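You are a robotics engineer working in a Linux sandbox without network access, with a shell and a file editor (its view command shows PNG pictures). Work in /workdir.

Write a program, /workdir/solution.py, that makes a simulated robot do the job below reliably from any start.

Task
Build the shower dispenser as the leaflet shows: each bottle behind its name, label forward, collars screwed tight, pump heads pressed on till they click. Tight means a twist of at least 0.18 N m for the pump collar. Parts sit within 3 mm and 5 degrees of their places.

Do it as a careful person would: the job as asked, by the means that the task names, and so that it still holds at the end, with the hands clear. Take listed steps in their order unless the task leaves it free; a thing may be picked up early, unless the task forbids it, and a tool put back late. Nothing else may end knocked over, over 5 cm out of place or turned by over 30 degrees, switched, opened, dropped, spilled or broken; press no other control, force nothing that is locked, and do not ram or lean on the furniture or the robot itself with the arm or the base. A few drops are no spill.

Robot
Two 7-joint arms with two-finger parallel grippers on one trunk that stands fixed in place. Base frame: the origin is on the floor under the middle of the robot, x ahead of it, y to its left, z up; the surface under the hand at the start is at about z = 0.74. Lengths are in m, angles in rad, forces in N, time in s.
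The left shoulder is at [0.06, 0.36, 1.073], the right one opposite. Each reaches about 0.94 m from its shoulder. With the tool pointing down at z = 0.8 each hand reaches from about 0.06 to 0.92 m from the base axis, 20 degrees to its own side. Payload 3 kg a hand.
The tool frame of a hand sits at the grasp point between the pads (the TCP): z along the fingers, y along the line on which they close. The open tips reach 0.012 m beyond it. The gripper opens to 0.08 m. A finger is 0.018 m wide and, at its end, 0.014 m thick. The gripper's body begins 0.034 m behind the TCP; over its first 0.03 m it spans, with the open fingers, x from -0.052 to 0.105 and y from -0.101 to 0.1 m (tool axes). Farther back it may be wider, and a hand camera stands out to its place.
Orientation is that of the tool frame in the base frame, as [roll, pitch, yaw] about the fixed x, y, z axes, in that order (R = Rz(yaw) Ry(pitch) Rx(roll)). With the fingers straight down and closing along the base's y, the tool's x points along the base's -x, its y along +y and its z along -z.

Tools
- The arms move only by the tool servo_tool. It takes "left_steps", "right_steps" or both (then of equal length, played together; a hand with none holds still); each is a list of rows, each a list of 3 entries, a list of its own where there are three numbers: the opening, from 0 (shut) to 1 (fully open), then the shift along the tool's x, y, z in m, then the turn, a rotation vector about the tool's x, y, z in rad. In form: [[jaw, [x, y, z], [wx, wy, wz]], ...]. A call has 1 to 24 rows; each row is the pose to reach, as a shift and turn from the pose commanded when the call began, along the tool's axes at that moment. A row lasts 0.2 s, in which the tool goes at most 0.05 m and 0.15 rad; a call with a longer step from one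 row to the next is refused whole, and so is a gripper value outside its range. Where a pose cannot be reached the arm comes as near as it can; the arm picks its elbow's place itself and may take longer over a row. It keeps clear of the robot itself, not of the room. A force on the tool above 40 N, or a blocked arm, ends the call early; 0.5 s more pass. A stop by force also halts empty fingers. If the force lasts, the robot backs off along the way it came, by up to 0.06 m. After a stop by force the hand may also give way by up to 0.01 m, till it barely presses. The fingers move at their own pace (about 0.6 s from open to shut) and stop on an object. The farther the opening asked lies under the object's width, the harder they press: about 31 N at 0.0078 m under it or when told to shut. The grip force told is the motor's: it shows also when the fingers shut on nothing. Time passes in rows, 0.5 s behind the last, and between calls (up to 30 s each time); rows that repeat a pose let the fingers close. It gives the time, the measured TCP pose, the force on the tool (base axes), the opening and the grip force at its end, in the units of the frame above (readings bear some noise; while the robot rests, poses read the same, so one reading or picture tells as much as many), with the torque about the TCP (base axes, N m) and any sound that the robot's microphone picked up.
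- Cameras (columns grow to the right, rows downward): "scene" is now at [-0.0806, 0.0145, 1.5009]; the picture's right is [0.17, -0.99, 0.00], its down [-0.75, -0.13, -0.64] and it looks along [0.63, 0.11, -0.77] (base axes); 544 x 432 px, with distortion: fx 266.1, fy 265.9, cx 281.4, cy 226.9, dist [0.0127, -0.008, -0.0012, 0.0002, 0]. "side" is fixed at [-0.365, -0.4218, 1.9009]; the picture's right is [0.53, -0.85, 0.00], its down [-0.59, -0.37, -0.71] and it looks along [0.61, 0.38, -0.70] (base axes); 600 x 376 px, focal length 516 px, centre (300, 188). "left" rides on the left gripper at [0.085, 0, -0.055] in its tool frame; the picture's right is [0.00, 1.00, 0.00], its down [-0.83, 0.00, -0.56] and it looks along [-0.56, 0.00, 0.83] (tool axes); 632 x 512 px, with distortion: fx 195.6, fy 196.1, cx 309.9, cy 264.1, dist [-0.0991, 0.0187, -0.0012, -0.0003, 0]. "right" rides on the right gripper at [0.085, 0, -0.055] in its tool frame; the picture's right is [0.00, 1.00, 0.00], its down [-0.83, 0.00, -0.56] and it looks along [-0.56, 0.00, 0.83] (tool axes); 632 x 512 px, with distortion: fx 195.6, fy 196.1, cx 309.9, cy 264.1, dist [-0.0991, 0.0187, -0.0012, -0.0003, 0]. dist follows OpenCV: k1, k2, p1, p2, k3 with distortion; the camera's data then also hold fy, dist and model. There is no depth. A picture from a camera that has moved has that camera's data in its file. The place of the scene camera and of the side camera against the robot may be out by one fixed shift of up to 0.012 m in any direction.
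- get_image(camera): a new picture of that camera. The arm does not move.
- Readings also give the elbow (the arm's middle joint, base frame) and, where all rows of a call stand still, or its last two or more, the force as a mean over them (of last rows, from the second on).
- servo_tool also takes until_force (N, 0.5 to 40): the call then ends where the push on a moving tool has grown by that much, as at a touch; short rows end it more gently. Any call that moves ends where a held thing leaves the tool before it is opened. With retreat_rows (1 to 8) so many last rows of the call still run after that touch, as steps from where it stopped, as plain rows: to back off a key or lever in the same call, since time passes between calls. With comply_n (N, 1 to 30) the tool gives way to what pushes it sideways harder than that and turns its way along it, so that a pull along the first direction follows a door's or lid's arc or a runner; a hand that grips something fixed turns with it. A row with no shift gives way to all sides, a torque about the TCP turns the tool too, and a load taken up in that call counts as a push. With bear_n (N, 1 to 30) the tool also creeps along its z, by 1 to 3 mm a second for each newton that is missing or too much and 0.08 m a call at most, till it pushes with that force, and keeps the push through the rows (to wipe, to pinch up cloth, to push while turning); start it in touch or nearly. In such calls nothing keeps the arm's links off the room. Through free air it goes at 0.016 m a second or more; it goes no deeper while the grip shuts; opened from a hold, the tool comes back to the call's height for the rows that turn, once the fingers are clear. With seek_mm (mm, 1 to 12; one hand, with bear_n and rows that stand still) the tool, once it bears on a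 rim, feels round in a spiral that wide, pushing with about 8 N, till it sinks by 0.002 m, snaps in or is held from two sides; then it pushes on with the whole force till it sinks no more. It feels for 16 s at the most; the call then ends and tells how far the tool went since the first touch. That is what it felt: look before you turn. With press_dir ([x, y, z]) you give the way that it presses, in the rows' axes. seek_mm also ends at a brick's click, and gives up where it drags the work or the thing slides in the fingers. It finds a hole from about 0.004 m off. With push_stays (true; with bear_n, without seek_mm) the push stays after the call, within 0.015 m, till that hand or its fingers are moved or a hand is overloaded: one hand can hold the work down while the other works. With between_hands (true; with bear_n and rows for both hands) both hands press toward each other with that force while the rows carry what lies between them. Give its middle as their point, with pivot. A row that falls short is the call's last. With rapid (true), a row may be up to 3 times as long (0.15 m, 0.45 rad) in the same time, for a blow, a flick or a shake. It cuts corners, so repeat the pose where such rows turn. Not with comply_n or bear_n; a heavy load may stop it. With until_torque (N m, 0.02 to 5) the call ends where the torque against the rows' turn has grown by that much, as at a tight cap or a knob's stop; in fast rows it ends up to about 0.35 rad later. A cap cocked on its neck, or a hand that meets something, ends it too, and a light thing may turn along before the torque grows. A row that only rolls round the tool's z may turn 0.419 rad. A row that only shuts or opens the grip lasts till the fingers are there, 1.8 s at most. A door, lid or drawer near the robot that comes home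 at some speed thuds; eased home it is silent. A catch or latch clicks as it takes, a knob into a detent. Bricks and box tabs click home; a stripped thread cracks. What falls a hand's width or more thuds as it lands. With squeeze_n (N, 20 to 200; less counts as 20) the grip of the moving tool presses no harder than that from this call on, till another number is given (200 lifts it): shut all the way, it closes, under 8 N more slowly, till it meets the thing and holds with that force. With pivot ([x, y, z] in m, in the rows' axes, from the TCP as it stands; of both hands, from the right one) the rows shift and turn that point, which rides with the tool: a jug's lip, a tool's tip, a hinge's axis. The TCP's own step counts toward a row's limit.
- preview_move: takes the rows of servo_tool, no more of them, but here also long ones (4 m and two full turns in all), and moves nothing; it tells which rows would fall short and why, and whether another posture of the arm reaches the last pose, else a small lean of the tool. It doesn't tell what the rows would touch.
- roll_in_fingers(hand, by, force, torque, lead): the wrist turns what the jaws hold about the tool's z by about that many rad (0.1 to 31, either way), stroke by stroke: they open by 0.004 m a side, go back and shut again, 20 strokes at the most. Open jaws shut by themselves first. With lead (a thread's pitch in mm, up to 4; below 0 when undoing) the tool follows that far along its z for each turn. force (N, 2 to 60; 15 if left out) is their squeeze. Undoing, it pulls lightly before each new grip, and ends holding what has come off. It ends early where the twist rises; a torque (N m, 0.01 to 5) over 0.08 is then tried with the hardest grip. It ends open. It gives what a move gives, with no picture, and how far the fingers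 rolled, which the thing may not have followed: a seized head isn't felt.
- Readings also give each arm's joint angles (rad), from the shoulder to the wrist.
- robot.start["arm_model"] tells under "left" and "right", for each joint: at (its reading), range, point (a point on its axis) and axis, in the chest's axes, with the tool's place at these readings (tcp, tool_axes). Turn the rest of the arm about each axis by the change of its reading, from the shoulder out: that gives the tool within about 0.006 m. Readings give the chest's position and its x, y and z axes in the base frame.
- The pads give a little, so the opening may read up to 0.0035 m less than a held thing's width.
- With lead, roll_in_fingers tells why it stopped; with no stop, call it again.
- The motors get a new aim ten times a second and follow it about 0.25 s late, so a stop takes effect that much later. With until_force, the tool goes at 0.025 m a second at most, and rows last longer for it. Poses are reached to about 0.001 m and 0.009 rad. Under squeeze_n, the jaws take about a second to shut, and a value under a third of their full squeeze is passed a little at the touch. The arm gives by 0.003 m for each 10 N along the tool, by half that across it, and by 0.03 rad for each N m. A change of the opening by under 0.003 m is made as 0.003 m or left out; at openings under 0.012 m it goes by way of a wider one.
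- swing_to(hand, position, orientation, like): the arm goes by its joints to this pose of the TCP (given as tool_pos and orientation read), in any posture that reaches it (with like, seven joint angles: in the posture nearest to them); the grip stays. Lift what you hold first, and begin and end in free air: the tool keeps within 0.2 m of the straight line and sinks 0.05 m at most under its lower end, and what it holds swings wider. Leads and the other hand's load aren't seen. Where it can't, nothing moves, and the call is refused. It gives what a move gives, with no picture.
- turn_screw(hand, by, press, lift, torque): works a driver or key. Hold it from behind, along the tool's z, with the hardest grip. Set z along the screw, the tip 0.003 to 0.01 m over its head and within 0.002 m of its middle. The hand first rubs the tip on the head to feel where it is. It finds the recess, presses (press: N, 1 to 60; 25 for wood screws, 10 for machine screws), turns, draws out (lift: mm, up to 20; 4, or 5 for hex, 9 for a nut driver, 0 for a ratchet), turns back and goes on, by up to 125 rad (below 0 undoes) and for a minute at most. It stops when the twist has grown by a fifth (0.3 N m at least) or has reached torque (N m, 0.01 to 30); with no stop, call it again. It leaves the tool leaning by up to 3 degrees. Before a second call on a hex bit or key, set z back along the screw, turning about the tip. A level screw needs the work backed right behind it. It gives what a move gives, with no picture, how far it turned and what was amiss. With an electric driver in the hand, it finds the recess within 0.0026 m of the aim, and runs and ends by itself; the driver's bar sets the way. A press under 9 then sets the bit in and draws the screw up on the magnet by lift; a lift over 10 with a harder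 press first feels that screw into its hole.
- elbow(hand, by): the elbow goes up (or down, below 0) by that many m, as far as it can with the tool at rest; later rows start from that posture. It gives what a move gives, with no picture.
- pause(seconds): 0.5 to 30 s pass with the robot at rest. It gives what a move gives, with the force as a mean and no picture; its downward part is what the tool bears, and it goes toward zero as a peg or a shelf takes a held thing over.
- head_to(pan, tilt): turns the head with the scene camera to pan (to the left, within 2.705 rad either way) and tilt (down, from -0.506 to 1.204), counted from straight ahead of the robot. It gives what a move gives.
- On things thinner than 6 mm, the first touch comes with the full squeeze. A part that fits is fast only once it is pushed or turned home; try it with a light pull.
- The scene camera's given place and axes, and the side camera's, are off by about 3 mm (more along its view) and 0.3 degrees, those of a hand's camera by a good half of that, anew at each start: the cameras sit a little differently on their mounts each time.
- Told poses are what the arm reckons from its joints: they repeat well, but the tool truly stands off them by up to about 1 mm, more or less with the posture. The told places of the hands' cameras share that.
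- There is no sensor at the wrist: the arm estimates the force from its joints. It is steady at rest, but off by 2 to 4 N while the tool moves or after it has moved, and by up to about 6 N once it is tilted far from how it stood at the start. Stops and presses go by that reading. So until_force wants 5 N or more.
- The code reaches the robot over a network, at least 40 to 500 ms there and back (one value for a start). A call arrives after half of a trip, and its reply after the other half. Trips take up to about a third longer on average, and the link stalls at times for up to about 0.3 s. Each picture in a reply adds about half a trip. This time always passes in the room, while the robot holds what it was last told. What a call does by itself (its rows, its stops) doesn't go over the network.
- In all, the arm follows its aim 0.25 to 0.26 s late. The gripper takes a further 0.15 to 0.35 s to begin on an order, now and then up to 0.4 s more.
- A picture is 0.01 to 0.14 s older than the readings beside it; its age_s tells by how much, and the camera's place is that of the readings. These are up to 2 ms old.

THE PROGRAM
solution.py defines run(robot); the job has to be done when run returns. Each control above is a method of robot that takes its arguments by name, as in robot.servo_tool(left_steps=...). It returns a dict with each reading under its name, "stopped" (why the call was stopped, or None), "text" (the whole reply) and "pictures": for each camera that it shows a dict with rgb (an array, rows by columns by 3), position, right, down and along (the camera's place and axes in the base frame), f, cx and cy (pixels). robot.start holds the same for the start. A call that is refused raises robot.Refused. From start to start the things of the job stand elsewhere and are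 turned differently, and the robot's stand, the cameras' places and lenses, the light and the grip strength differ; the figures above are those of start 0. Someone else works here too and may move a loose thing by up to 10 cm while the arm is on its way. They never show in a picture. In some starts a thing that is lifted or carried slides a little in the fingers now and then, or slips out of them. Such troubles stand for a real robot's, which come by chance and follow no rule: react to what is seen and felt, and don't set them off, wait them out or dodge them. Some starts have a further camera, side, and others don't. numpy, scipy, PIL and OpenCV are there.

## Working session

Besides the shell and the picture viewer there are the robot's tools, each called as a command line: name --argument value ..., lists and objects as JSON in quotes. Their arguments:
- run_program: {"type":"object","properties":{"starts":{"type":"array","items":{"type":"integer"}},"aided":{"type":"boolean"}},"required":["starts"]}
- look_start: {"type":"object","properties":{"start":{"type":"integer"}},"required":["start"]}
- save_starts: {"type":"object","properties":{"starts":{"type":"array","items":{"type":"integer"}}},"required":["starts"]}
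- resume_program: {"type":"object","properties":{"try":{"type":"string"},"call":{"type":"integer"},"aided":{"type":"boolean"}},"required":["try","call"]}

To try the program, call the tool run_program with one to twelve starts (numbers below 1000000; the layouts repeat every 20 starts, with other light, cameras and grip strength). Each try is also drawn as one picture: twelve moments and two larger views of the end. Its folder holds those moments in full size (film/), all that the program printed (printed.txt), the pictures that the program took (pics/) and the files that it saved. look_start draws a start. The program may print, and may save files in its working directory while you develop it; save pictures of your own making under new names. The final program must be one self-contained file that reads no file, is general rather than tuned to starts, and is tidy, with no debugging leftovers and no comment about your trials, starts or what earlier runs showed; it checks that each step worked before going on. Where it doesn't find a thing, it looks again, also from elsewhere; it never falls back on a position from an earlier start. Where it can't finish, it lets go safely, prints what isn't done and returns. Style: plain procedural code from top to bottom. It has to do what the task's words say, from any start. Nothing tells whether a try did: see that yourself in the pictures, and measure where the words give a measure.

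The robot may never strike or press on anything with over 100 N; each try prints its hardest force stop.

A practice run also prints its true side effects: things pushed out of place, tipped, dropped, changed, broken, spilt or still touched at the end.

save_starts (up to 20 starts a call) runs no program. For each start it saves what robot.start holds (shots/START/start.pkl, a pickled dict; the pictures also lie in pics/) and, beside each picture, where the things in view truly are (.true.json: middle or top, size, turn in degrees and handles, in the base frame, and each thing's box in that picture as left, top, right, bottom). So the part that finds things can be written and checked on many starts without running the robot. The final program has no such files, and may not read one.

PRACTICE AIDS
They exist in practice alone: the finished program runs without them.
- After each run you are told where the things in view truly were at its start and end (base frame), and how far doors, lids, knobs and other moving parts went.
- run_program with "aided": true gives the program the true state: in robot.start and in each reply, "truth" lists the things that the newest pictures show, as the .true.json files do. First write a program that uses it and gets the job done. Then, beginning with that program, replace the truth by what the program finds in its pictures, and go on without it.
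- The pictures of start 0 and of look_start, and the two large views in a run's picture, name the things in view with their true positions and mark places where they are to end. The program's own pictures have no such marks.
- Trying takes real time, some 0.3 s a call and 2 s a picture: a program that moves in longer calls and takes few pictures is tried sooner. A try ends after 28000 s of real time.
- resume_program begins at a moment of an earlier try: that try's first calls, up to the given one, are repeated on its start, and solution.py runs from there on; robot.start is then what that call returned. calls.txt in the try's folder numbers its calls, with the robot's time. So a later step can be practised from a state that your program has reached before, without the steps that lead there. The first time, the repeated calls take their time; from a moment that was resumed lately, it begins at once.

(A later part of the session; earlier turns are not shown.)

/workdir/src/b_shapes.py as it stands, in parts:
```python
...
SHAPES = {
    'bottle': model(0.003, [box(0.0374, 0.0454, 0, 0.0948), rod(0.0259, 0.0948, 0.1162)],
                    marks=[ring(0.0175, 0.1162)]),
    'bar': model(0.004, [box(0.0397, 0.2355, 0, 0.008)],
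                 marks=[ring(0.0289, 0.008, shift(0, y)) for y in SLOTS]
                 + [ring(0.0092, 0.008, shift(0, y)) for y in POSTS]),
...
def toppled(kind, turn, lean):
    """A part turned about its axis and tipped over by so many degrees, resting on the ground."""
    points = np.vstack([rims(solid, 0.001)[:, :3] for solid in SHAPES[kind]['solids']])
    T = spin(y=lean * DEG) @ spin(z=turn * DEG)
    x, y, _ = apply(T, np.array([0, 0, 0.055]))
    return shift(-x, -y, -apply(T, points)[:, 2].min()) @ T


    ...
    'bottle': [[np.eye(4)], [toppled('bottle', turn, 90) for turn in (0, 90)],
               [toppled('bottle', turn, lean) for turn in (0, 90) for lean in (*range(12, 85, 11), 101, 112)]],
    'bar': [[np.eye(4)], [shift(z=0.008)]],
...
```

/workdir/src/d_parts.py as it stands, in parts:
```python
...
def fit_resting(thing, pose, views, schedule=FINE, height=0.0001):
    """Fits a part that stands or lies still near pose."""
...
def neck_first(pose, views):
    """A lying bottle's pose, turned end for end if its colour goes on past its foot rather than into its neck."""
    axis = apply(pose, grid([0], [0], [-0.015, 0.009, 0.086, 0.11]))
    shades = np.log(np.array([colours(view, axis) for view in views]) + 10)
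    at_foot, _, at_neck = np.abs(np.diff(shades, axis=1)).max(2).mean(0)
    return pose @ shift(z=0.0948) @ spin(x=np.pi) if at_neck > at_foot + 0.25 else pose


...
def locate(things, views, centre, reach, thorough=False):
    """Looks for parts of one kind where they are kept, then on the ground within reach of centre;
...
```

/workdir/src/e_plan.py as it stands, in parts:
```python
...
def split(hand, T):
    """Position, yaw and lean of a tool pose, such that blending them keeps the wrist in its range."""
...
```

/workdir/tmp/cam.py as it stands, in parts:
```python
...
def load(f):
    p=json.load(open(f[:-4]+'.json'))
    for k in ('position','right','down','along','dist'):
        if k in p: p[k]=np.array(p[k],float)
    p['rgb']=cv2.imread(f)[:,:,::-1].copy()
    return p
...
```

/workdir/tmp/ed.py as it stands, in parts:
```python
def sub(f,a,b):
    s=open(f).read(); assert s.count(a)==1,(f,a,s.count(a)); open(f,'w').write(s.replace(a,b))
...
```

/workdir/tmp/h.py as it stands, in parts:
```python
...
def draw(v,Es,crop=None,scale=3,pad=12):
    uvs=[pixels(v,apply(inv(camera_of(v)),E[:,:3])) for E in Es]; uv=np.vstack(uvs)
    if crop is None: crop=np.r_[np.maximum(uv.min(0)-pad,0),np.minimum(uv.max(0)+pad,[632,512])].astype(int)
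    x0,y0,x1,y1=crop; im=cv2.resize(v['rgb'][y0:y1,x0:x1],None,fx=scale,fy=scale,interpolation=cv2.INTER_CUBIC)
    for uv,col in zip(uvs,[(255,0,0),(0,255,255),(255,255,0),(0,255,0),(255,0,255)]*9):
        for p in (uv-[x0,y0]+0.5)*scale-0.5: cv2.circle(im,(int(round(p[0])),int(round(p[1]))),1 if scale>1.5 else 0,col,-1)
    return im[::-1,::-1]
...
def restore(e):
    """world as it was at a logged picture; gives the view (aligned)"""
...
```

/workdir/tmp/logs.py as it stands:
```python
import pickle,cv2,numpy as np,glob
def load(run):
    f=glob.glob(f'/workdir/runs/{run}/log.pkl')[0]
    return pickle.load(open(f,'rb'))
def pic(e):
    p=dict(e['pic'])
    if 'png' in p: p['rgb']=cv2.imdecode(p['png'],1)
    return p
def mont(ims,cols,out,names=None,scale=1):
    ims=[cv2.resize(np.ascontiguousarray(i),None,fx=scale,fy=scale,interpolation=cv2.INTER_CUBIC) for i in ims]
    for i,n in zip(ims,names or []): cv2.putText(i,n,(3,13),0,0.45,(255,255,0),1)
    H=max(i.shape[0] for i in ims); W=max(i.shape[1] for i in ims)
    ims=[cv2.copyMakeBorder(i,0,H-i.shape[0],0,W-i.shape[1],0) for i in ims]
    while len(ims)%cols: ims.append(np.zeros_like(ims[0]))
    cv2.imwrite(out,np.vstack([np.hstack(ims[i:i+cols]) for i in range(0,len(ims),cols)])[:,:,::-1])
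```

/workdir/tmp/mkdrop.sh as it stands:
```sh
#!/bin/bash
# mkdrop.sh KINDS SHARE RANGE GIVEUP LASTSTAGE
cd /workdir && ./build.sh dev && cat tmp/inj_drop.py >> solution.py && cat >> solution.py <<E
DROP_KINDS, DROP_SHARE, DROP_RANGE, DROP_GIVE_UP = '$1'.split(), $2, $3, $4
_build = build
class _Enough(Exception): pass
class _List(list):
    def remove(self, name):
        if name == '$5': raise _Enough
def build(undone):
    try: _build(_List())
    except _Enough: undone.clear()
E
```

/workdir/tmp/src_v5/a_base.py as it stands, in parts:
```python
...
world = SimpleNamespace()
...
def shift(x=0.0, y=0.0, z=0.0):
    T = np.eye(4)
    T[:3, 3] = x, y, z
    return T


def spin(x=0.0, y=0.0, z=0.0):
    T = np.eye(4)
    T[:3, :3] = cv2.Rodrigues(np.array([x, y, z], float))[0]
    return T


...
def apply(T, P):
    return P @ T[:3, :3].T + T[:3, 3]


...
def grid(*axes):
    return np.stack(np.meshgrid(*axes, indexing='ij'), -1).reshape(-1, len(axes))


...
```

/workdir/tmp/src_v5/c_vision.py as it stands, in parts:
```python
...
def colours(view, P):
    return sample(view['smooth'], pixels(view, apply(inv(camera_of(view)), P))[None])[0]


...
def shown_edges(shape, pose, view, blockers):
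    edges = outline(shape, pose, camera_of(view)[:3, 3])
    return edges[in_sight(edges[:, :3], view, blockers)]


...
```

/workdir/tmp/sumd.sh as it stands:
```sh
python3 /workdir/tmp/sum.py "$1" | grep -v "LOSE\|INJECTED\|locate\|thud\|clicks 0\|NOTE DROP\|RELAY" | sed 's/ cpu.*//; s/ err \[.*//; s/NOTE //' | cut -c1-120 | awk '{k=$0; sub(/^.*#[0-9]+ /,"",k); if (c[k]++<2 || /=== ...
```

```bash
cd /workdir/tmp && cat ed.py | head -30; cat h.py | head -60; cat > t43.py <<'E'
from h import *
import h
def nf(pose, views):
    axis = apply(pose, grid([0], [0], [-0.015, 0.009, 0.086, 0.11]))
    shades = np.log(np.array([colours(view, axis) for view in views]) + 10)
    old = np.abs(np.diff(shades, axis=1)).max(2).mean(0)
    new = np.abs(shades[:, [0, 3], None] - shades[:, None, 1:3]).max(3).min(2).mean(0)
    return old[[0,2]], new
for run,guess in (('040_start325',None),):
    L=load(run); P=[e for e in L if 'pic' in e]
    R=[e for e in P if 'look_round' in e['tag']]
    views=[restore(R[0]),restore(R[1])]
    th=[t for t in world.things if t.pose is None][0]
    def spy(pose, views):
        print('before', [np.round(x,2).tolist() for x in nf(pose,views)], fit_resting(th,pose,views)[1:]); return pose
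    h.neck_first=spy
    locate([th],views,th.last_seen,0.17)
E
python3 t43.py
```

```text
def sub(f,a,b):
    s=open(f).read(); assert s.count(a)==1,(f,a,s.count(a)); open(f,'w').write(s.replace(a,b))
def between(f,a,b,new):
    s=open(f).read(); i=s.index(a); j=s.index(b,i) if b else len(s); open(f,'w').write(s[:i]+new+s[j:])
A,B,C,D,E,F,G=['/workdir/src/'+n+'.py' for n in('a_base','b_shapes','c_vision','d_parts','e_plan','f_move','g_steps')]
V='/workdir/src/dev.py'
import sys,os,pickle,time,glob
os.environ.setdefault('OPENBLAS_NUM_THREADS','1')
sys.path[:0]=['/workdir/tmp']
from logs import load,pic,mont
for f in sorted(glob.glob('/workdir/src/[a-z]_*.py')): exec(compile(open(f).read(),f,'exec'),globals())
cv2.setNumThreads(1)
np.set_printoptions(precision=2,suppress=True,linewidth=200)
def mk(e):
    p=pic(e); v=make_view(p,e['hand'],e['T'],e['opening']); v['rgb']=p['rgb']; v['tag']=e['tag']; return v
def kit_true(L):
    C=[t for e in L if 'pic' in e for t in e['truth'] if t['name']=='locking bar'][0]['centre']; return shift(C[0]+.14,C[1],.752)
def told(L): return {h:[inv(e['T'])@camera_pose(e['pic']) for e in L if 'pic' in e and e['hand']==h][0] for h in HANDS}
def draw(v,Es,crop=None,scale=3,pad=12):
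    uvs=[pixels(v,apply(inv(camera_of(v)),E[:,:3])) for E in Es]; uv=np.vstack(uvs)
    if crop is None: crop=np.r_[np.maximum(uv.min(0)-pad,0),np.minimum(uv.max(0)+pad,[632,512])].astype(int)
    x0,y0,x1,y1=crop; im=cv2.resize(v['rgb'][y0:y1,x0:x1],None,fx=scale,fy=scale,interpolation=cv2.INTER_CUBIC)
    for uv,col in zip(uvs,[(255,0,0),(0,255,255),(255,255,0),(0,255,0),(255,0,255)]*9):
        for p in (uv-[x0,y0]+0.5)*scale-0.5: cv2.circle(im,(int(round(p[0])),int(round(p[1]))),1 if scale>1.5 else 0,col,-1)
    return im[::-1,::-1]
NAME={'bottle':'bottle','bar':'locking bar','pump':'dispenser pump','collar':'pump collar','head':'pump head'}
def true_things(truth):
    out=[]
    for e in truth:
        for k,n in NAME.items():
            if n in e['name']:
                T=shift(e['centre'][0],e['centre'][1],e['foot_top_z'][0])@spin(z=(e['yaw']+90)*DEG)
                out.append(SimpleNamespace(kind=k,name=e['name'],pose=T@shift(0.0085) if k=='head' else T,tilt=e['tilt']))
    return out
def restore(e):
    """world as it was at a logged picture; gives the view (aligned)"""
    world.kit=e['kit']; world.caddy=e.get('caddy',e['kit']); world.mount=dict(e['mount']); world.things=[SimpleNamespace(**{**t,'tried':[]}) for t in e['things']]
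    world.held=next((t for t,h in zip(world.things,e['held']) if h),None); world.in_hand=e['in_hand']; world.busy=e['hand']
    v=mk(e)
    if world.held: world.held.pose=v['tool']@world.in_hand
    if world.kit is not None: align(v)
    if world.held: world.held.pose=v['tool']@world.in_hand
    return v
def at(L,n): return next(e for e in L if 'pic' in e and e['n']==n)
before [[0.6100000143051147, 1.090000033378601], [0.3100000023841858, 0.7900000214576721]] (np.float64(0.43781339157749033), 1.895)
```

```bash
cd /workdir/tmp && cat >> t43.py <<'E'
    ims=[]
    for v in views:
        axis = apply(th.pose, grid([0], [0], [-0.015, 0.009, 0.086, 0.11]))
        ims.append(draw(v,[shown_edges(SHAPES['bottle'],th.pose,v,[]),np.c_[axis,axis]],scale=4,pad=30)); print(colours(v,axis))
    T=inv(world.kit)@th.pose; print(T)
    mont(ims,2,'/workdir/tmp/m.png')
E
python3 t43.py
```

```text
before [[0.6100000143051147, 1.090000033378601], [0.3100000023841858, 0.7900000214576721]] (np.float64(0.43781339157749033), 1.895)
[[214.34 203.53 188.87]
 [111.86 164.04 136.99]
 [121.61 171.69 145.3 ]
 [ 50.61  78.24  63.97]]
[[218.69 207.5  192.69]
 [113.74 172.44 142.55]
 [196.03 219.1  204.42]
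 [ 68.9  109.34  88.99]]
[[ 0.2   0.92 -0.34  0.18]
 [ 0.09 -0.36 -0.93  0.17]
 [-0.98  0.16 -0.15  0.02]
 [ 0.    0.    0.    1.  ]]
```

View /workdir/tmp/m.png

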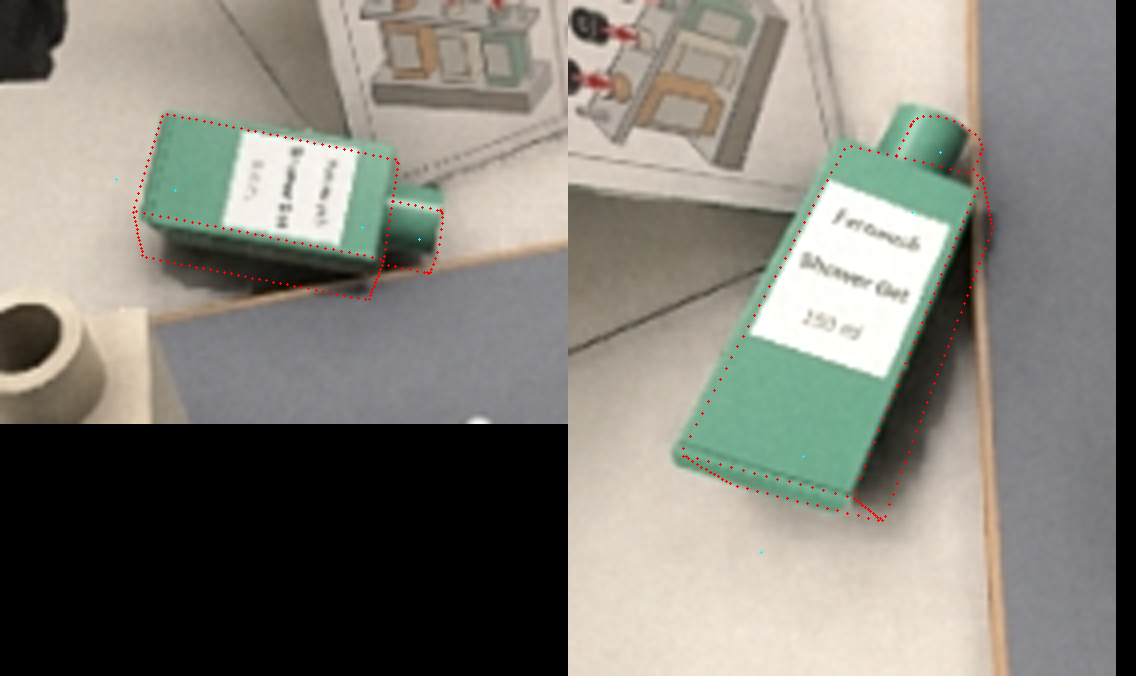

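```bash
cd /workdir/tmp && python3 - <<'E'
from ed import *
sub(D,"""    at_foot, _, at_neck = np.abs(np.diff(shades, axis=1)).max(2).mean(0)
    return pose @ shift(z=0.0948) @ spin(x=np.pi) if at_neck > at_foot + 0.25 else pose""",
"""    at_foot, at_neck = np.ptp(shades[:, [0, 3], None] - shades[:, None, 1:3], axis=3).min(2).mean(0)
    return pose @ shift(z=0.0948) @ spin(x=np.pi) if at_neck > at_foot + 0.12 else pose""")
sub(B,"""               [toppled('bottle', turn, lean) for turn in (0, 90) for lean in (*range(12, 85, 11), 101, 112)]],""",
"""               [toppled('bottle', turn, lean) for turn in (0, 90) for lean in (*range(12, 85, 11), 101, 112)],
               [toppled('bottle', turn, 90) for turn in (22, 45, 68, 112, 135, 158)]],""")
E
cat > t43.py <<'E'
from h import *
import h
def nf(pose, views):
    axis = apply(pose, grid([0], [0], [-0.015, 0.009, 0.086, 0.11]))
    shades = np.log(np.array([colours(view, axis) for view in views]) + 10)
    a,b = np.ptp(shades[:, [0, 3], None] - shades[:, None, 1:3],axis=3).min(2).mean(0)
    return round(float(b-a),2)
for d in sorted(sum([glob.glob('/workdir/runs/'+p) for p in sys.argv[1].split(',')],[])):
    run=d.split('/')[-1]
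    try: L=load(run)
    except Exception: continue
    P=[e for e in L if 'pic' in e]
    R=[e for e in P if 'look_round' in e['tag']]
    for a,b in list(zip(R[::2],R[1::2]))[:2]:
        views=[restore(a),restore(b)]
        th=[t for t in world.things if t.pose is None and t.kind=='bottle']
        if not th or not any(e['tilt']>60 for e in b['truth'] or () if 'bottle' in e['name']): continue
        th=th[0]
        def spy(pose, views):
            o=pose @ shift(z=0.0948) @ spin(x=np.pi)
            print(run,a['n'],'hue %.2f'%th.hue,'as is',nf(pose,views),'flipped',nf(o,views),'sup %.2f %.2f'%(fit_resting(th,pose,views)[1],fit_resting(th,o,views)[1]),flush=True); return pose
        h.neck_first=spy
        locate([th],views,th.last_seen,0.17)
E
(python3 t43.py '03[0-8]_*' > o1.txt 2>&1 &  python3 t43.py '039_*,040_*' > o2.txt 2>&1; wait); cat o1.txt o2.txt
```

```text
037_start321 61 hue 0.08 as is -0.08 flipped 0.08 sup 0.53 0.56
037_start324 61 hue 0.07 as is 0.07 flipped -0.08 sup 0.73 0.62
037_start325 46 hue -0.31 as is -0.13 flipped 0.13 sup 0.59 0.52
038_start321 61 hue 0.08 as is -0.08 flipped 0.08 sup 0.70 0.70
038_start324 84 hue 0.08 as is 0.01 flipped -0.01 sup 0.68 0.52
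038_start325 64 hue 0.08 as is -0.09 flipped 0.09 sup 0.70 0.53
038_start326 40 hue -0.32 as is -0.32 flipped 0.32 sup 0.68 0.58
039_start325 43 hue -0.31 as is -0.24 flipped 0.24 sup 0.64 0.58
039_start328 41 hue -0.36 as is -0.31 flipped 0.31 sup 0.69 0.56
039_start329 43 hue -0.32 as is -0.14 flipped 0.14 sup 0.54 0.43
039_start331 65 hue 0.09 as is -0.01 flipped 0.0 sup 0.53 0.56
039_start333 41 hue -0.28 as is -0.19 flipped 0.19 sup 0.67 0.56
040_start325 46 hue -0.31 as is -0.24 flipped 0.24 sup 0.44 0.34
040_start326 40 hue -0.33 as is -0.21 flipped 0.21 sup 0.66 0.50
040_start328 41 hue -0.36 as is -0.27 flipped 0.27 sup 0.70 0.57
040_start329 43 hue -0.33 as is -0.22 flipped 0.22 sup 0.55 0.44
040_start331 65 hue 0.09 as is -0.19 flipped 0.2 sup 0.61 0.46
040_start333 41 hue -0.29 as is -0.36 flipped 0.37 sup 0.44 0.44
```

```bash
cd /workdir/tmp && python3 - <<'E'
s=open('t43.py').read()
s=s.replace("return round(float(b-a),2)","c,d = np.abs(shades[:, [0, 3], None] - shades[:, None, 1:3]).max(3).min(2).mean(0)\n    return round(float(b-a),2),round(float(d-c),2)")
s=s.replace("'flipped',nf(o,views),","'dist %.0f %.0f'%tuple(1000*min(norm((apply(p,np.array([0,0,.058]))-e['centre'])[:2]) for e in b['truth'] if 'bottle' in e['name']) for p in (pose,o)),")
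open('t43.py','w').write(s)
E
(python3 t43.py '03[0-8]_*' > o1.txt 2>&1 &  python3 t43.py '039_*,040_*' > o2.txt 2>&1; wait); cat o1.txt o2.txt
```

```text
037_start321 61 hue 0.08 as is (-0.08, -0.63) dist 1 21 sup 0.53 0.56
037_start324 61 hue 0.07 as is (0.07, -0.48) dist 0 21 sup 0.73 0.62
037_start325 46 hue -0.31 as is (-0.13, -0.33) dist 2 20 sup 0.59 0.52
038_start321 61 hue 0.08 as is (-0.08, -0.16) dist 1 20 sup 0.70 0.70
038_start324 84 hue 0.08 as is (0.01, -0.6) dist 1 21 sup 0.68 0.52
038_start325 64 hue 0.08 as is (-0.09, -0.39) dist 1 20 sup 0.70 0.53
038_start326 40 hue -0.32 as is (-0.32, -0.43) dist 1 21 sup 0.68 0.58
039_start325 43 hue -0.31 as is (-0.24, -0.69) dist 2 19 sup 0.64 0.58
039_start328 41 hue -0.36 as is (-0.31, -0.38) dist 1 22 sup 0.69 0.56
039_start329 43 hue -0.32 as is (-0.14, -0.23) dist 0 18 sup 0.54 0.43
039_start331 65 hue 0.09 as is (-0.01, -0.46) dist 1 21 sup 0.53 0.56
039_start333 41 hue -0.28 as is (-0.19, -0.35) dist 2 20 sup 0.67 0.56
040_start325 46 hue -0.31 as is (-0.24, 0.48) dist 7 23 sup 0.44 0.34
040_start326 40 hue -0.33 as is (-0.21, -0.15) dist 0 19 sup 0.66 0.50
040_start328 41 hue -0.36 as is (-0.27, -0.34) dist 1 21 sup 0.70 0.57
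040_start329 43 hue -0.33 as is (-0.22, -0.53) dist 4 18 sup 0.55 0.44
040_start331 65 hue 0.09 as is (-0.19, -0.3) dist 1 18 sup 0.61 0.46
040_start333 41 hue -0.29 as is (-0.36, -0.28) dist 7 23 sup 0.44 0.44
```

```bash
cd /workdir/tmp && python3 - <<'E'
from ed import *
sub(D,"""    at_foot, at_neck = np.ptp(shades[:, [0, 3], None] - shades[:, None, 1:3], axis=3).min(2).mean(0)
    return pose @ shift(z=0.0948) @ spin(x=np.pi) if at_neck > at_foot + 0.12 else pose""",
"""    steps = shades[:, [0, 3], None] - shades[:, None, 1:3]
    at_foot, at_neck = (np.abs(steps).max(3) + 2 * np.ptp(steps, axis=3)).min(2).mean(0)
    return pose @ shift(z=0.0948) @ spin(x=np.pi) if at_neck > at_foot + 0.25 else pose""")
E
cd /workdir; tmp/mkdrop.sh 'bottle bar' 0.55 '(0.15, 0.95)' 1 'locking bar'; (python3 tmp/t40.py '040_start325' m1 & python3 tmp/t40.py '040_start333' m2; wait)
```

```text
1792 solution.py
040_start325 46 bottle [167. 114.  14.] yaw -27 lean 89 sup 0.68 shown 2.28 lab 1.8 98s [(array([161., 111.,  15.]), 155.0, 90)]
040_start333 41 bottle [ 73. -97.  33.] yaw 144 lean 96 sup 0.78 shown 1.88 lab 1.0 107s [(array([ 78., -93.,  34.]), 156.0, 96)]
```

run_program --starts '[328]' --aided true

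```text
start 328: the program ran to its end; ended at 462 s after 282 calls; force stops 0; side effects: none; picture: runs/041_start328/film.png
truly, at the start (base frame, m): locking bar middle [0.52, 0.0, 0.764], turned -90.0 degrees; square shampoo bottle middle [0.62, 0.25, 0.81], turned -90.0 degrees; dispenser pump middle [0.72, -0.18, 0.808], turned -90.0 degrees; square conditioner bottle middle [0.72, 0.18, 0.81], turned -90.0 degrees; dispenser pump middle [0.72, -0.24, 0.808], turned -90.0 degrees; square shower gel bottle middle [0.737, 0.309, 0.81], turned -176.0 degrees; dispenser pump middle [0.72, -0.3, 0.808], turned -90.0 degrees; pump collar middle [0.63, -0.175, 0.759], turned -90.0 degrees; pump head middle [0.554, -0.151, 0.761], turned 123.0 degrees; pump collar middle [0.63, -0.241, 0.759], turned -90.0 degrees; pump head middle [0.536, -0.241, 0.761], turned -90.0 degrees; pump collar middle [0.63, -0.307, 0.759], turned -90.0 degrees; pump head middle [0.536, -0.307, 0.761], turned -90.0 degrees; letter flap of flat 8 middle [0.492, -0.596, 1.04], turned to -0.0 degrees (shut 0.0, open 80.0); letter box door of flat 8 middle [0.492, -0.596, 1.007], turned to 0.0 degrees (shut 0.0, open 88.0); dispenser caddy middle [0.66, 0.0, 0.817], turned -90.0 degrees
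truly, at the end (base frame, m): locking bar middle [0.66, -0.001, 0.858], turned -90.0 degrees; square shampoo bottle middle [0.659, 0.069, 0.817], turned -90.0 degrees; dispenser pump middle [0.72, -0.18, 0.808], turned -90.0 degrees; square conditioner bottle middle [0.66, 0.0, 0.817], turned -90.0 degrees; dispenser pump middle [0.72, -0.24, 0.808], turned -90.0 degrees; square shower gel bottle middle [0.661, -0.068, 0.817], turned -90.0 degrees; dispenser pump middle [0.72, -0.3, 0.808], turned -90.0 degrees; pump collar middle [0.63, -0.175, 0.759], turned -90.0 degrees; pump head middle [0.554, -0.151, 0.761], turned 123.0 degrees; pump collar middle [0.63, -0.241, 0.759], turned -90.0 degrees; pump head middle [0.536, -0.241, 0.761], turned -90.0 degrees; pump collar middle [0.63, -0.307, 0.759], turned -90.0 degrees; pump head middle [0.536, -0.307, 0.761], turned -90.0 degrees; letter flap of flat 8 middle [0.492, -0.596, 1.04], turned to -0.0 degrees (shut 0.0, open 80.0); letter box door of flat 8 middle [0.492, -0.596, 1.007], turned to 0.0 degrees (shut 0.0, open 88.0); letter box door of flat 6 middle [0.492, -0.596, 1.132], turned to 0.0 degrees (shut 0.0, open 88.0)
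truly, parts that move: letter flap of flat 8 turns from 0 (shut) to 80 (open) degrees: -0 at the start, -0 to -0 on the way, -0 at the end; letter box door of flat 8 turns from 0 (shut) to 88 (open) degrees: 0 at the start, 0 to 0 on the way, 0 at the end; letter box door of flat 6 turns from 0 (shut) to 88 (open) degrees: 0 at the start, 0 to 0 on the way, 0 at the end
The dispenser is built.
```

```bash
cd /workdir; sh tmp/sumd.sh '041_*'
```

```text
===== 041_start328 462 #282  END
  [bottle 0] 84 #44  round bottle (-15.1 142.6 22.0 y-99 l89.3)
  [bottle 1] 122 #65  round bottle (23.6 69.3 29.9 y-1 l0.3)
  [bottle 0] 238 #136  NOT YET bottle (-56.7 163.9 22.1 y130 l89.7)
  [bottle 0] 280 #156  held change [ 0.6  2.4 -0.3] [ 2.  -0.3 -0.1]
  [bottle 0] 294 #168  NOT YET bottle (-14.8 199.7 0.2 y80 l0.4)
  [bar 1] 357 #209  TROUBLE stopped in row 9 (right hand): the held thing left the tool; the commanded pose is now the m
  [bar 1] 370 #218  round bar (-170.2 -0.5 5.7 y0 l15.7)
  [bar 1] 403 #238  TROUBLE stopped in row 6 (left hand): the held thing left the tool; the commanded pose is now the me
  [bar 1] 415 #247  round bar (-140.6 -0.2 7.2 y-0 l0.7)
  [bar 1] 456 #279  INSTALLED bar (0.4 -0.2 102.2 y0 l0.4)
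```

run_program --starts '[325,326,329,331,333,324]' --aided true

```text
start 325: the program ran to its end; ended at 359 s after 175 calls; force stops 0; side effects: none; picture: runs/042_start325/film.png
truly, at the start (base frame, m): locking bar middle [0.47, 0.05, 0.764], turned -90.0 degrees; square shampoo bottle middle [0.57, 0.3, 0.81], turned -90.0 degrees; dispenser pump middle [0.67, -0.13, 0.808], turned -90.0 degrees; square conditioner bottle middle [0.658, 0.238, 0.81], turned 87.0 degrees; dispenser pump middle [0.67, -0.19, 0.808], turned -90.0 degrees; square shower gel bottle middle [0.665, 0.316, 0.81], turned 37.0 degrees; dispenser pump middle [0.67, -0.25, 0.808], turned -90.0 degrees; pump collar middle [0.581, -0.107, 0.759], turned -55.0 degrees; pump head middle [0.486, -0.125, 0.761], turned -90.0 degrees; pump collar middle [0.58, -0.191, 0.759], turned -90.0 degrees; pump head middle [0.486, -0.191, 0.761], turned -90.0 degrees; pump collar middle [0.595, -0.246, 0.759], turned -169.0 degrees; pump head middle [0.486, -0.257, 0.761], turned -90.0 degrees; letter box lock of flat 7 middle [0.612, -0.56, 0.99], turned to 0.0 degrees (shut 0.0, open 90.0); letter flap of flat 7 middle [0.712, -0.546, 1.04], turned to -0.0 degrees (shut 0.0, open 80.0); letter box door of flat 7 middle [0.712, -0.546, 1.007], turned to 0.0 degrees (shut 0.0, open 88.0)
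truly, at the end (base frame, m): locking bar middle [0.47, 0.05, 0.764], turned -90.0 degrees; square shampoo bottle middle [0.61, 0.118, 0.817], turned -90.0 degrees; dispenser pump middle [0.67, -0.13, 0.808], turned -90.0 degrees; square conditioner bottle middle [0.733, 0.075, 0.78], turned -131.0 degrees; dispenser pump middle [0.67, -0.19, 0.808], turned -90.0 degrees; square shower gel bottle middle [0.765, 0.159, 0.767], turned -10.0 degrees; dispenser pump middle [0.67, -0.25, 0.808], turned -90.0 degrees; pump collar middle [0.581, -0.107, 0.759], turned -55.0 degrees; pump head middle [0.486, -0.125, 0.761], turned -90.0 degrees; pump collar middle [0.58, -0.191, 0.759], turned -90.0 degrees; pump head middle [0.486, -0.191, 0.761], turned -90.0 degrees; pump collar middle [0.595, -0.246, 0.759], turned -169.0 degrees; pump head middle [0.486, -0.257, 0.761], turned -90.0 degrees; letter flap of flat 8 middle [0.442, -0.546, 1.04], turned to -0.0 degrees (shut 0.0, open 80.0); letter box door of flat 8 middle [0.442, -0.546, 1.007], turned to 0.0 degrees (shut 0.0, open 88.0); letter box door of flat 6 middle [0.442, -0.546, 1.132], turned to 0.0 degrees (shut 0.0, open 88.0)
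truly, parts that move: letter box lock of flat 7 turns from 0 (shut) to 90 (open) degrees: 0 at the start, 0 to 0 on the way, 0 at the end; letter flap of flat 7 turns from 0 (shut) to 80 (open) degrees: -0 at the start, -0 to -0 on the way, -0 at the end; letter box door of flat 7 turns from 0 (shut) to 88 (open) degrees: 0 at the start, 0 to 0 on the way, 0 at the end; letter flap of flat 8 turns from 0 (shut) to 80 (open) degrees: -0 at the start, -0 to -0 on the way, -0 at the end; letter box door of flat 8 turns from 0 (shut) to 88 (open) degrees: 0 at the start, 0 to 0 on the way, 0 at the end; letter box door of flat 6 turns from 0 (shut) to 88 (open) degrees: 0 at the start, 0 to 0 on the way, 0 at the end
Stopped: there is no room to take the bottle. Not done: bottles, locking bar, pumps, collars, pump heads.

start 326: the program ran to its end; ended at 341 s after 214 calls; force stops 0; side effects: none; picture: runs/042_start326/film.png
truly, at the start (base frame, m): locking bar middle [0.47, 0.05, 0.764], turned -90.0 degrees; square shampoo bottle middle [0.57, 0.281, 0.81], turned 150.0 degrees; dispenser pump middle [0.67, -0.13, 0.808], turned -90.0 degrees; square conditioner bottle middle [0.67, 0.23, 0.81], turned -90.0 degrees; dispenser pump middle [0.67, -0.19, 0.808], turned -90.0 degrees; square shower gel bottle middle [0.675, 0.333, 0.81], turned 125.0 degrees; dispenser pump middle [0.67, -0.25, 0.808], turned -90.0 degrees; pump collar middle [0.58, -0.125, 0.759], turned -90.0 degrees; pump head middle [0.486, -0.125, 0.761], turned -90.0 degrees; pump collar middle [0.58, -0.191, 0.759], turned -90.0 degrees; pump head middle [0.486, -0.191, 0.761], turned -90.0 degrees; pump collar middle [0.594, -0.259, 0.759], turned 91.0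 degrees; pump head middle [0.479, -0.262, 0.761], turned -155.0 degrees; letter box lock of flat 5 middle [0.612, -0.56, 1.115], turned to 0.0 degrees (shut 0.0, open 90.0); letter box lock of flat 7 middle [0.612, -0.56, 0.99], turned to 0.0 degrees (shut 0.0, open 90.0); letter flap of flat 7 middle [0.712, -0.546, 1.04], turned to -0.0 degrees (shut 0.0, open 80.0)
truly, at the end (base frame, m): locking bar middle [0.61, 0.049, 0.858], turned -90.0 degrees; square shampoo bottle middle [0.61, 0.119, 0.817], turned -90.0 degrees; dispenser pump middle [0.67, -0.13, 0.808], turned -90.0 degrees; square conditioner bottle middle [0.611, 0.05, 0.817], turned -90.0 degrees; dispenser pump middle [0.67, -0.19, 0.808], turned -90.0 degrees; square shower gel bottle middle [0.61, -0.017, 0.817], turned -90.0 degrees; dispenser pump middle [0.67, -0.25, 0.808], turned -90.0 degrees; pump collar middle [0.58, -0.125, 0.759], turned -90.0 degrees; pump head middle [0.486, -0.125, 0.761], turned -90.0 degrees; pump collar middle [0.58, -0.191, 0.759], turned -90.0 degrees; pump head middle [0.486, -0.191, 0.761], turned -90.0 degrees; pump collar middle [0.594, -0.259, 0.759], turned 91.0 degrees; pump head middle [0.479, -0.262, 0.761], turned -155.0 degrees; letter flap of flat 8 middle [0.442, -0.546, 1.04], turned to -0.0 degrees (shut 0.0, open 80.0); letter box door of flat 8 middle [0.442, -0.546, 1.007], turned to 0.0 degrees (shut 0.0, open 88.0); letter box door of flat 6 middle [0.442, -0.546, 1.132], turned to 0.0 degrees (shut 0.0, open 88.0)
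truly, parts that move: letter box lock of flat 5 turns from 0 (shut) to 90 (open) degrees: 0 at the start, 0 to 0 on the way, 0 at the end; letter box lock of flat 7 turns from 0 (shut) to 90 (open) degrees: 0 at the start, 0 to 0 on the way, 0 at the end; letter flap of flat 7 turns from 0 (shut) to 80 (open) degrees: -0 at the start, -0 to -0 on the way, -0 at the end; letter flap of flat 8 turns from 0 (shut) to 80 (open) degrees: -0 at the start, -0 to -0 on the way, -0 at the end; letter box door of flat 8 turns from 0 (shut) to 88 (open) degrees: 0 at the start, 0 to 0 on the way, 0 at the end; letter box door of flat 6 turns from 0 (shut) to 88 (open) degrees: 0 at the start, 0 to 0 on the way, 0 at the end
The dispenser is built.

start 329: the program ran to its end; ended at 985 s after 447 calls; force stops 0; side effects: none; picture: runs/042_start329/film.png
truly, at the start (base frame, m): locking bar middle [0.42, -0.05, 0.764], turned -90.0 degrees; square shampoo bottle middle [0.52, 0.2, 0.81], turned -90.0 degrees; dispenser pump middle [0.62, -0.23, 0.808], turned -90.0 degrees; square conditioner bottle middle [0.62, 0.13, 0.81], turned -90.0 degrees; dispenser pump middle [0.62, -0.29, 0.808], turned -90.0 degrees; square shower gel bottle middle [0.606, 0.257, 0.81], turned -123.0 degrees; dispenser pump middle [0.62, -0.35, 0.808], turned -90.0 degrees; pump collar middle [0.53, -0.225, 0.759], turned -90.0 degrees; pump head middle [0.462, -0.229, 0.761], turned 6.0 degrees; pump collar middle [0.521, -0.306, 0.759], turned 14.0 degrees; pump head middle [0.461, -0.282, 0.761], turned 176.0 degrees; pump collar middle [0.53, -0.357, 0.759], turned -90.0 degrees; pump head middle [0.436, -0.357, 0.761], turned -90.0 degrees; dispenser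 caddy middle [0.56, -0.05, 0.817], turned -90.0 degrees; letter box door of flat 6 middle [0.392, -0.646, 1.132], turned to 0.0 degrees (shut 0.0, open 88.0); letter flap of flat 8 middle [0.392, -0.646, 1.04], turned to -0.0 degrees (shut 0.0, open 80.0)
truly, at the end (base frame, m): locking bar middle [0.42, -0.05, 0.764], turned -90.0 degrees; square shampoo bottle middle [0.451, 0.161, 0.771], turned -92.0 degrees; dispenser pump middle [0.62, -0.23, 0.808], turned -90.0 degrees; square conditioner bottle middle [0.56, -0.05, 0.817], turned -89.0 degrees; dispenser pump middle [0.62, -0.29, 0.808], turned -90.0 degrees; square shower gel bottle middle [0.679, 0.122, 0.775], turned -12.0 degrees; dispenser pump middle [0.62, -0.35, 0.808], turned -90.0 degrees; pump collar middle [0.53, -0.225, 0.759], turned -90.0 degrees; pump head middle [0.462, -0.229, 0.761], turned 6.0 degrees; pump collar middle [0.521, -0.306, 0.759], turned 14.0 degrees; pump head middle [0.461, -0.282, 0.761], turned 176.0 degrees; pump collar middle [0.53, -0.357, 0.759], turned -90.0 degrees; pump head middle [0.436, -0.357, 0.761], turned -90.0 degrees; letter flap of flat 8 middle [0.392, -0.646, 1.04], turned to -0.0 degrees (shut 0.0, open 80.0); letter box door of flat 8 middle [0.392, -0.646, 1.007], turned to 0.0 degrees (shut 0.0, open 88.0); letter box door of flat 6 middle [0.392, -0.646, 1.132], turned to 0.0 degrees (shut 0.0, open 88.0)
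truly, parts that move: letter box door of flat 6 turns from 0 (shut) to 88 (open) degrees: 0 at the start, 0 to 0 on the way, 0 at the end; letter flap of flat 8 turns from 0 (shut) to 80 (open) degrees: -0 at the start, -0 to -0 on the way, -0 at the end; letter box door of flat 8 turns from 0 (shut) to 88 (open) degrees: 0 at the start, 0 to 0 on the way, 0 at the end; letter box lock of flat 7 turns from 0 (shut) to 90 (open) degrees: 0 at the start, 0 to 0 on the way, 0 at the end; letter flap of flat 7 turns from 0 (shut) to 80 (open) degrees: -0 at the start, -0 to -0 on the way, -0 at the end
Stopped: stopped in row 6 (left hand): the held thing left the tool; the commanded pose is now the measured one. Not done: bottles, locking bar, pumps, collars, pump heads.

start 331: the program ran to its end; ended at 383 s after 217 calls; force stops 0; side effects: none; picture: runs/042_start331/film.png
truly, at the start (base frame, m): locking bar middle [0.52, 0.1, 0.764], turned -90.0 degrees; square shampoo bottle middle [0.624, 0.316, 0.81], turned -69.0 degrees; dispenser pump middle [0.72, -0.08, 0.808], turned -90.0 degrees; square conditioner bottle middle [0.701, 0.282, 0.81], turned -113.0 degrees; dispenser pump middle [0.72, -0.14, 0.808], turned -90.0 degrees; square shower gel bottle middle [0.706, 0.368, 0.81], turned -146.0 degrees; dispenser pump middle [0.72, -0.2, 0.808], turned -90.0 degrees; pump collar middle [0.63, -0.075, 0.759], turned -90.0 degrees; pump head middle [0.536, -0.075, 0.761], turned -90.0 degrees; pump collar middle [0.63, -0.141, 0.759], turned -90.0 degrees; pump head middle [0.536, -0.141, 0.761], turned -90.0 degrees; pump collar middle [0.63, -0.207, 0.759], turned -90.0 degrees; pump head middle [0.536, -0.207, 0.761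], turned -90.0 degrees; letter flap of flat 8 middle [0.492, -0.496, 1.04], turned to -0.0 degrees (shut 0.0, open 80.0); letter box door of flat 8 middle [0.492, -0.496, 1.007], turned to 0.0 degrees (shut 0.0, open 88.0); letter box door of flat 6 middle [0.492, -0.496, 1.132], turned to 0.0 degrees (shut 0.0, open 88.0)
truly, at the end (base frame, m): locking bar middle [0.66, 0.1, 0.858], turned -90.0 degrees; square shampoo bottle middle [0.66, 0.168, 0.817], turned -89.0 degrees; dispenser pump middle [0.72, -0.08, 0.808], turned -90.0 degrees; square conditioner bottle middle [0.66, 0.1, 0.817], turned -89.0 degrees; dispenser pump middle [0.72, -0.14, 0.808], turned -90.0 degrees; square shower gel bottle middle [0.66, 0.032, 0.817], turned -90.0 degrees; dispenser pump middle [0.72, -0.2, 0.808], turned -90.0 degrees; pump collar middle [0.63, -0.075, 0.759], turned -90.0 degrees; pump head middle [0.536, -0.075, 0.761], turned -90.0 degrees; pump collar middle [0.63, -0.141, 0.759], turned -90.0 degrees; pump head middle [0.536, -0.141, 0.761], turned -90.0 degrees; pump collar middle [0.63, -0.207, 0.759], turned -90.0 degrees; pump head middle [0.536, -0.207, 0.761], turned -90.0 degrees; letter flap of flat 8 middle [0.492, -0.496, 1.04], turned to -0.0 degrees (shut 0.0, open 80.0); letter box door of flat 8 middle [0.492, -0.496, 1.007], turned to 0.0 degrees (shut 0.0, open 88.0); letter box door of flat 6 middle [0.492, -0.496, 1.132], turned to 0.0 degrees (shut 0.0, open 88.0)
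truly, parts that move: letter flap of flat 8 turns from 0 (shut) to 80 (open) degrees: -0 at the start, -0 to -0 on the way, -0 at the end; letter box door of flat 8 turns from 0 (shut) to 88 (open) degrees: 0 at the start, 0 to 0 on the way, 0 at the end; letter box door of flat 6 turns from 0 (shut) to 88 (open) degrees: 0 at the start, 0 to 0 on the way, 0 at the end; letter box door of flat 7 turns from 0 (shut) to 88 (open) degrees: 0 at the start, 0 to 0 on the way, 0 at the end
The dispenser is built.

start 333: the program ran to its end; ended at 607 s after 374 calls; force stops 0; side effects: none; picture: runs/042_start333/film.png
truly, at the start (base frame, m): locking bar middle [0.57, 0.05, 0.764], turned -90.0 degrees; square shampoo bottle middle [0.67, 0.3, 0.81], turned -90.0 degrees; dispenser pump middle [0.77, -0.13, 0.808], turned -90.0 degrees; square conditioner bottle middle [0.77, 0.23, 0.81], turned -90.0 degrees; dispenser pump middle [0.77, -0.19, 0.808], turned -90.0 degrees; square shower gel bottle middle [0.758, 0.331, 0.81], turned 162.0 degrees; dispenser pump middle [0.77, -0.25, 0.808], turned -90.0 degrees; pump collar middle [0.68, -0.125, 0.759], turned -90.0 degrees; pump head middle [0.615, -0.102, 0.761], turned 139.0 degrees; pump collar middle [0.68, -0.191, 0.759], turned -90.0 degrees; pump head middle [0.586, -0.191, 0.761], turned -90.0 degrees; pump collar middle [0.693, -0.272, 0.759], turned -60.0 degrees; pump head middle [0.586, -0.257, 0.761], turned -90.0 degrees; letter flap of flat 8 middle [0.542, -0.546, 1.04], turned to -0.0 degrees (shut 0.0, open 80.0); letter box door of flat 8 middle [0.542, -0.546, 1.007], turned to 0.0 degrees (shut 0.0, open 88.0); dispenser caddy middle [0.71, 0.05, 0.817],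 turned -90.0 degrees
truly, at the end (base frame, m): locking bar middle [0.711, 0.05, 0.858], turned -90.0 degrees; square shampoo bottle middle [0.711, 0.119, 0.817], turned -90.0 degrees; dispenser pump middle [0.77, -0.13, 0.808], turned -90.0 degrees; square conditioner bottle middle [0.71, 0.051, 0.817], turned -90.0 degrees; dispenser pump middle [0.77, -0.19, 0.808], turned -90.0 degrees; square shower gel bottle middle [0.71, -0.018, 0.817], turned -91.0 degrees; dispenser pump middle [0.77, -0.25, 0.808], turned -90.0 degrees; pump collar middle [0.68, -0.125, 0.759], turned -90.0 degrees; pump head middle [0.615, -0.102, 0.761], turned 139.0 degrees; pump collar middle [0.68, -0.191, 0.759], turned -90.0 degrees; pump head middle [0.586, -0.191, 0.761], turned -90.0 degrees; pump collar middle [0.693, -0.272, 0.759], turned -60.0 degrees; pump head middle [0.586, -0.257, 0.761], turned -90.0 degrees; letter flap of flat 8 middle [0.542, -0.546, 1.04], turned to -0.0 degrees (shut 0.0, open 80.0); letter box door of flat 8 middle [0.542, -0.546, 1.007], turned to 0.0 degrees (shut 0.0, open 88.0); letter box door of flat 6 middle [0.542, -0.546, 1.132], turned to 0.0 degrees (shut 0.0, open 88.0)
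truly, parts that move: letter flap of flat 8 turns from 0 (shut) to 80 (open) degrees: -0 at the start, -0 to -0 on the way, -0 at the end; letter box door of flat 8 turns from 0 (shut) to 88 (open) degrees: 0 at the start, 0 to 0 on the way, 0 at the end; letter box door of flat 6 turns from 0 (shut) to 88 (open) degrees: 0 at the start, 0 to 0 on the way, 0 at the end
The dispenser is built.

start 324: the program ran to its end; ended at 445 s after 247 calls; force stops 0; side effects: none; picture: runs/042_start324/film.png
truly, at the start (base frame, m): locking bar middle [0.62, 0.0, 0.764], turned -90.0 degrees; square shampoo bottle middle [0.706, 0.239, 0.81], turned 178.0 degrees; dispenser pump middle [0.82, -0.18, 0.808], turned -90.0 degrees; square conditioner bottle middle [0.82, 0.18, 0.81], turned -90.0 degrees; dispenser pump middle [0.82, -0.24, 0.808], turned -90.0 degrees; square shower gel bottle middle [0.82, 0.29, 0.81], turned -90.0 degrees; dispenser pump middle [0.82, -0.3, 0.808], turned -90.0 degrees; pump collar middle [0.73, -0.175, 0.759], turned -90.0 degrees; pump head middle [0.641, -0.155, 0.761], turned -90.0 degrees; pump collar middle [0.73, -0.241, 0.759], turned -90.0 degrees; pump head middle [0.636, -0.241, 0.761], turned -90.0 degrees; pump collar middle [0.73, -0.307, 0.759], turned -90.0 degrees; pump head middle [0.636, -0.307, 0.761], turned -90.0 degrees; letter flap of flat 8 middle [0.592, -0.596, 1.04], turned to -0.0 degrees (shut 0.0, open 80.0); letter box door of flat 8 middle [0.592, -0.596, 1.007], turned to 0.0 degrees (shut 0.0, open 88.0); letter box door of flat 6 middle [0.592, -0.596, 1.132], turned to 0.0 degrees (shut 0.0, open 88.0)
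truly, at the end (base frame, m): locking bar middle [0.76, 0.0, 0.858], turned -90.0 degrees; square shampoo bottle middle [0.761, 0.068, 0.817], turned -90.0 degrees; dispenser pump middle [0.82, -0.18, 0.808], turned -90.0 degrees; square conditioner bottle middle [0.76, 0.001, 0.817], turned -90.0 degrees; dispenser pump middle [0.82, -0.24, 0.808], turned -90.0 degrees; square shower gel bottle middle [0.76, -0.067, 0.817], turned -90.0 degrees; dispenser pump middle [0.82, -0.3, 0.808], turned -90.0 degrees; pump collar middle [0.73, -0.175, 0.759], turned -90.0 degrees; pump head middle [0.641, -0.155, 0.761], turned -90.0 degrees; pump collar middle [0.73, -0.241, 0.759], turned -90.0 degrees; pump head middle [0.636, -0.241, 0.761], turned -90.0 degrees; pump collar middle [0.73, -0.307, 0.759], turned -90.0 degrees; pump head middle [0.636, -0.307, 0.761], turned -90.0 degrees; letter flap of flat 8 middle [0.592, -0.596, 1.04], turned to -0.0 degrees (shut 0.0, open 80.0); letter box door of flat 8 middle [0.592, -0.596, 1.007], turned to 0.0 degrees (shut 0.0, open 88.0); letter box door of flat 6 middle [0.592, -0.596, 1.132], turned to 0.0 degrees (shut 0.0, open 88.0)
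truly, parts that move: letter flap of flat 8 turns from 0 (shut) to 80 (open) degrees: -0 at the start, -0 to -0 on the way, -0 at the end; letter box door of flat 8 turns from 0 (shut) to 88 (open) degrees: 0 at the start, 0 to 0 on the way, 0 at the end; letter box door of flat 6 turns from 0 (shut) to 88 (open) degrees: 0 at the start, 0 to 0 on the way, 0 at the end; letter flap of flat 7 turns from 0 (shut) to 80 (open) degrees: -0 at the start, -0 to -0 on the way, -0 at the end
The dispenser is built.
```

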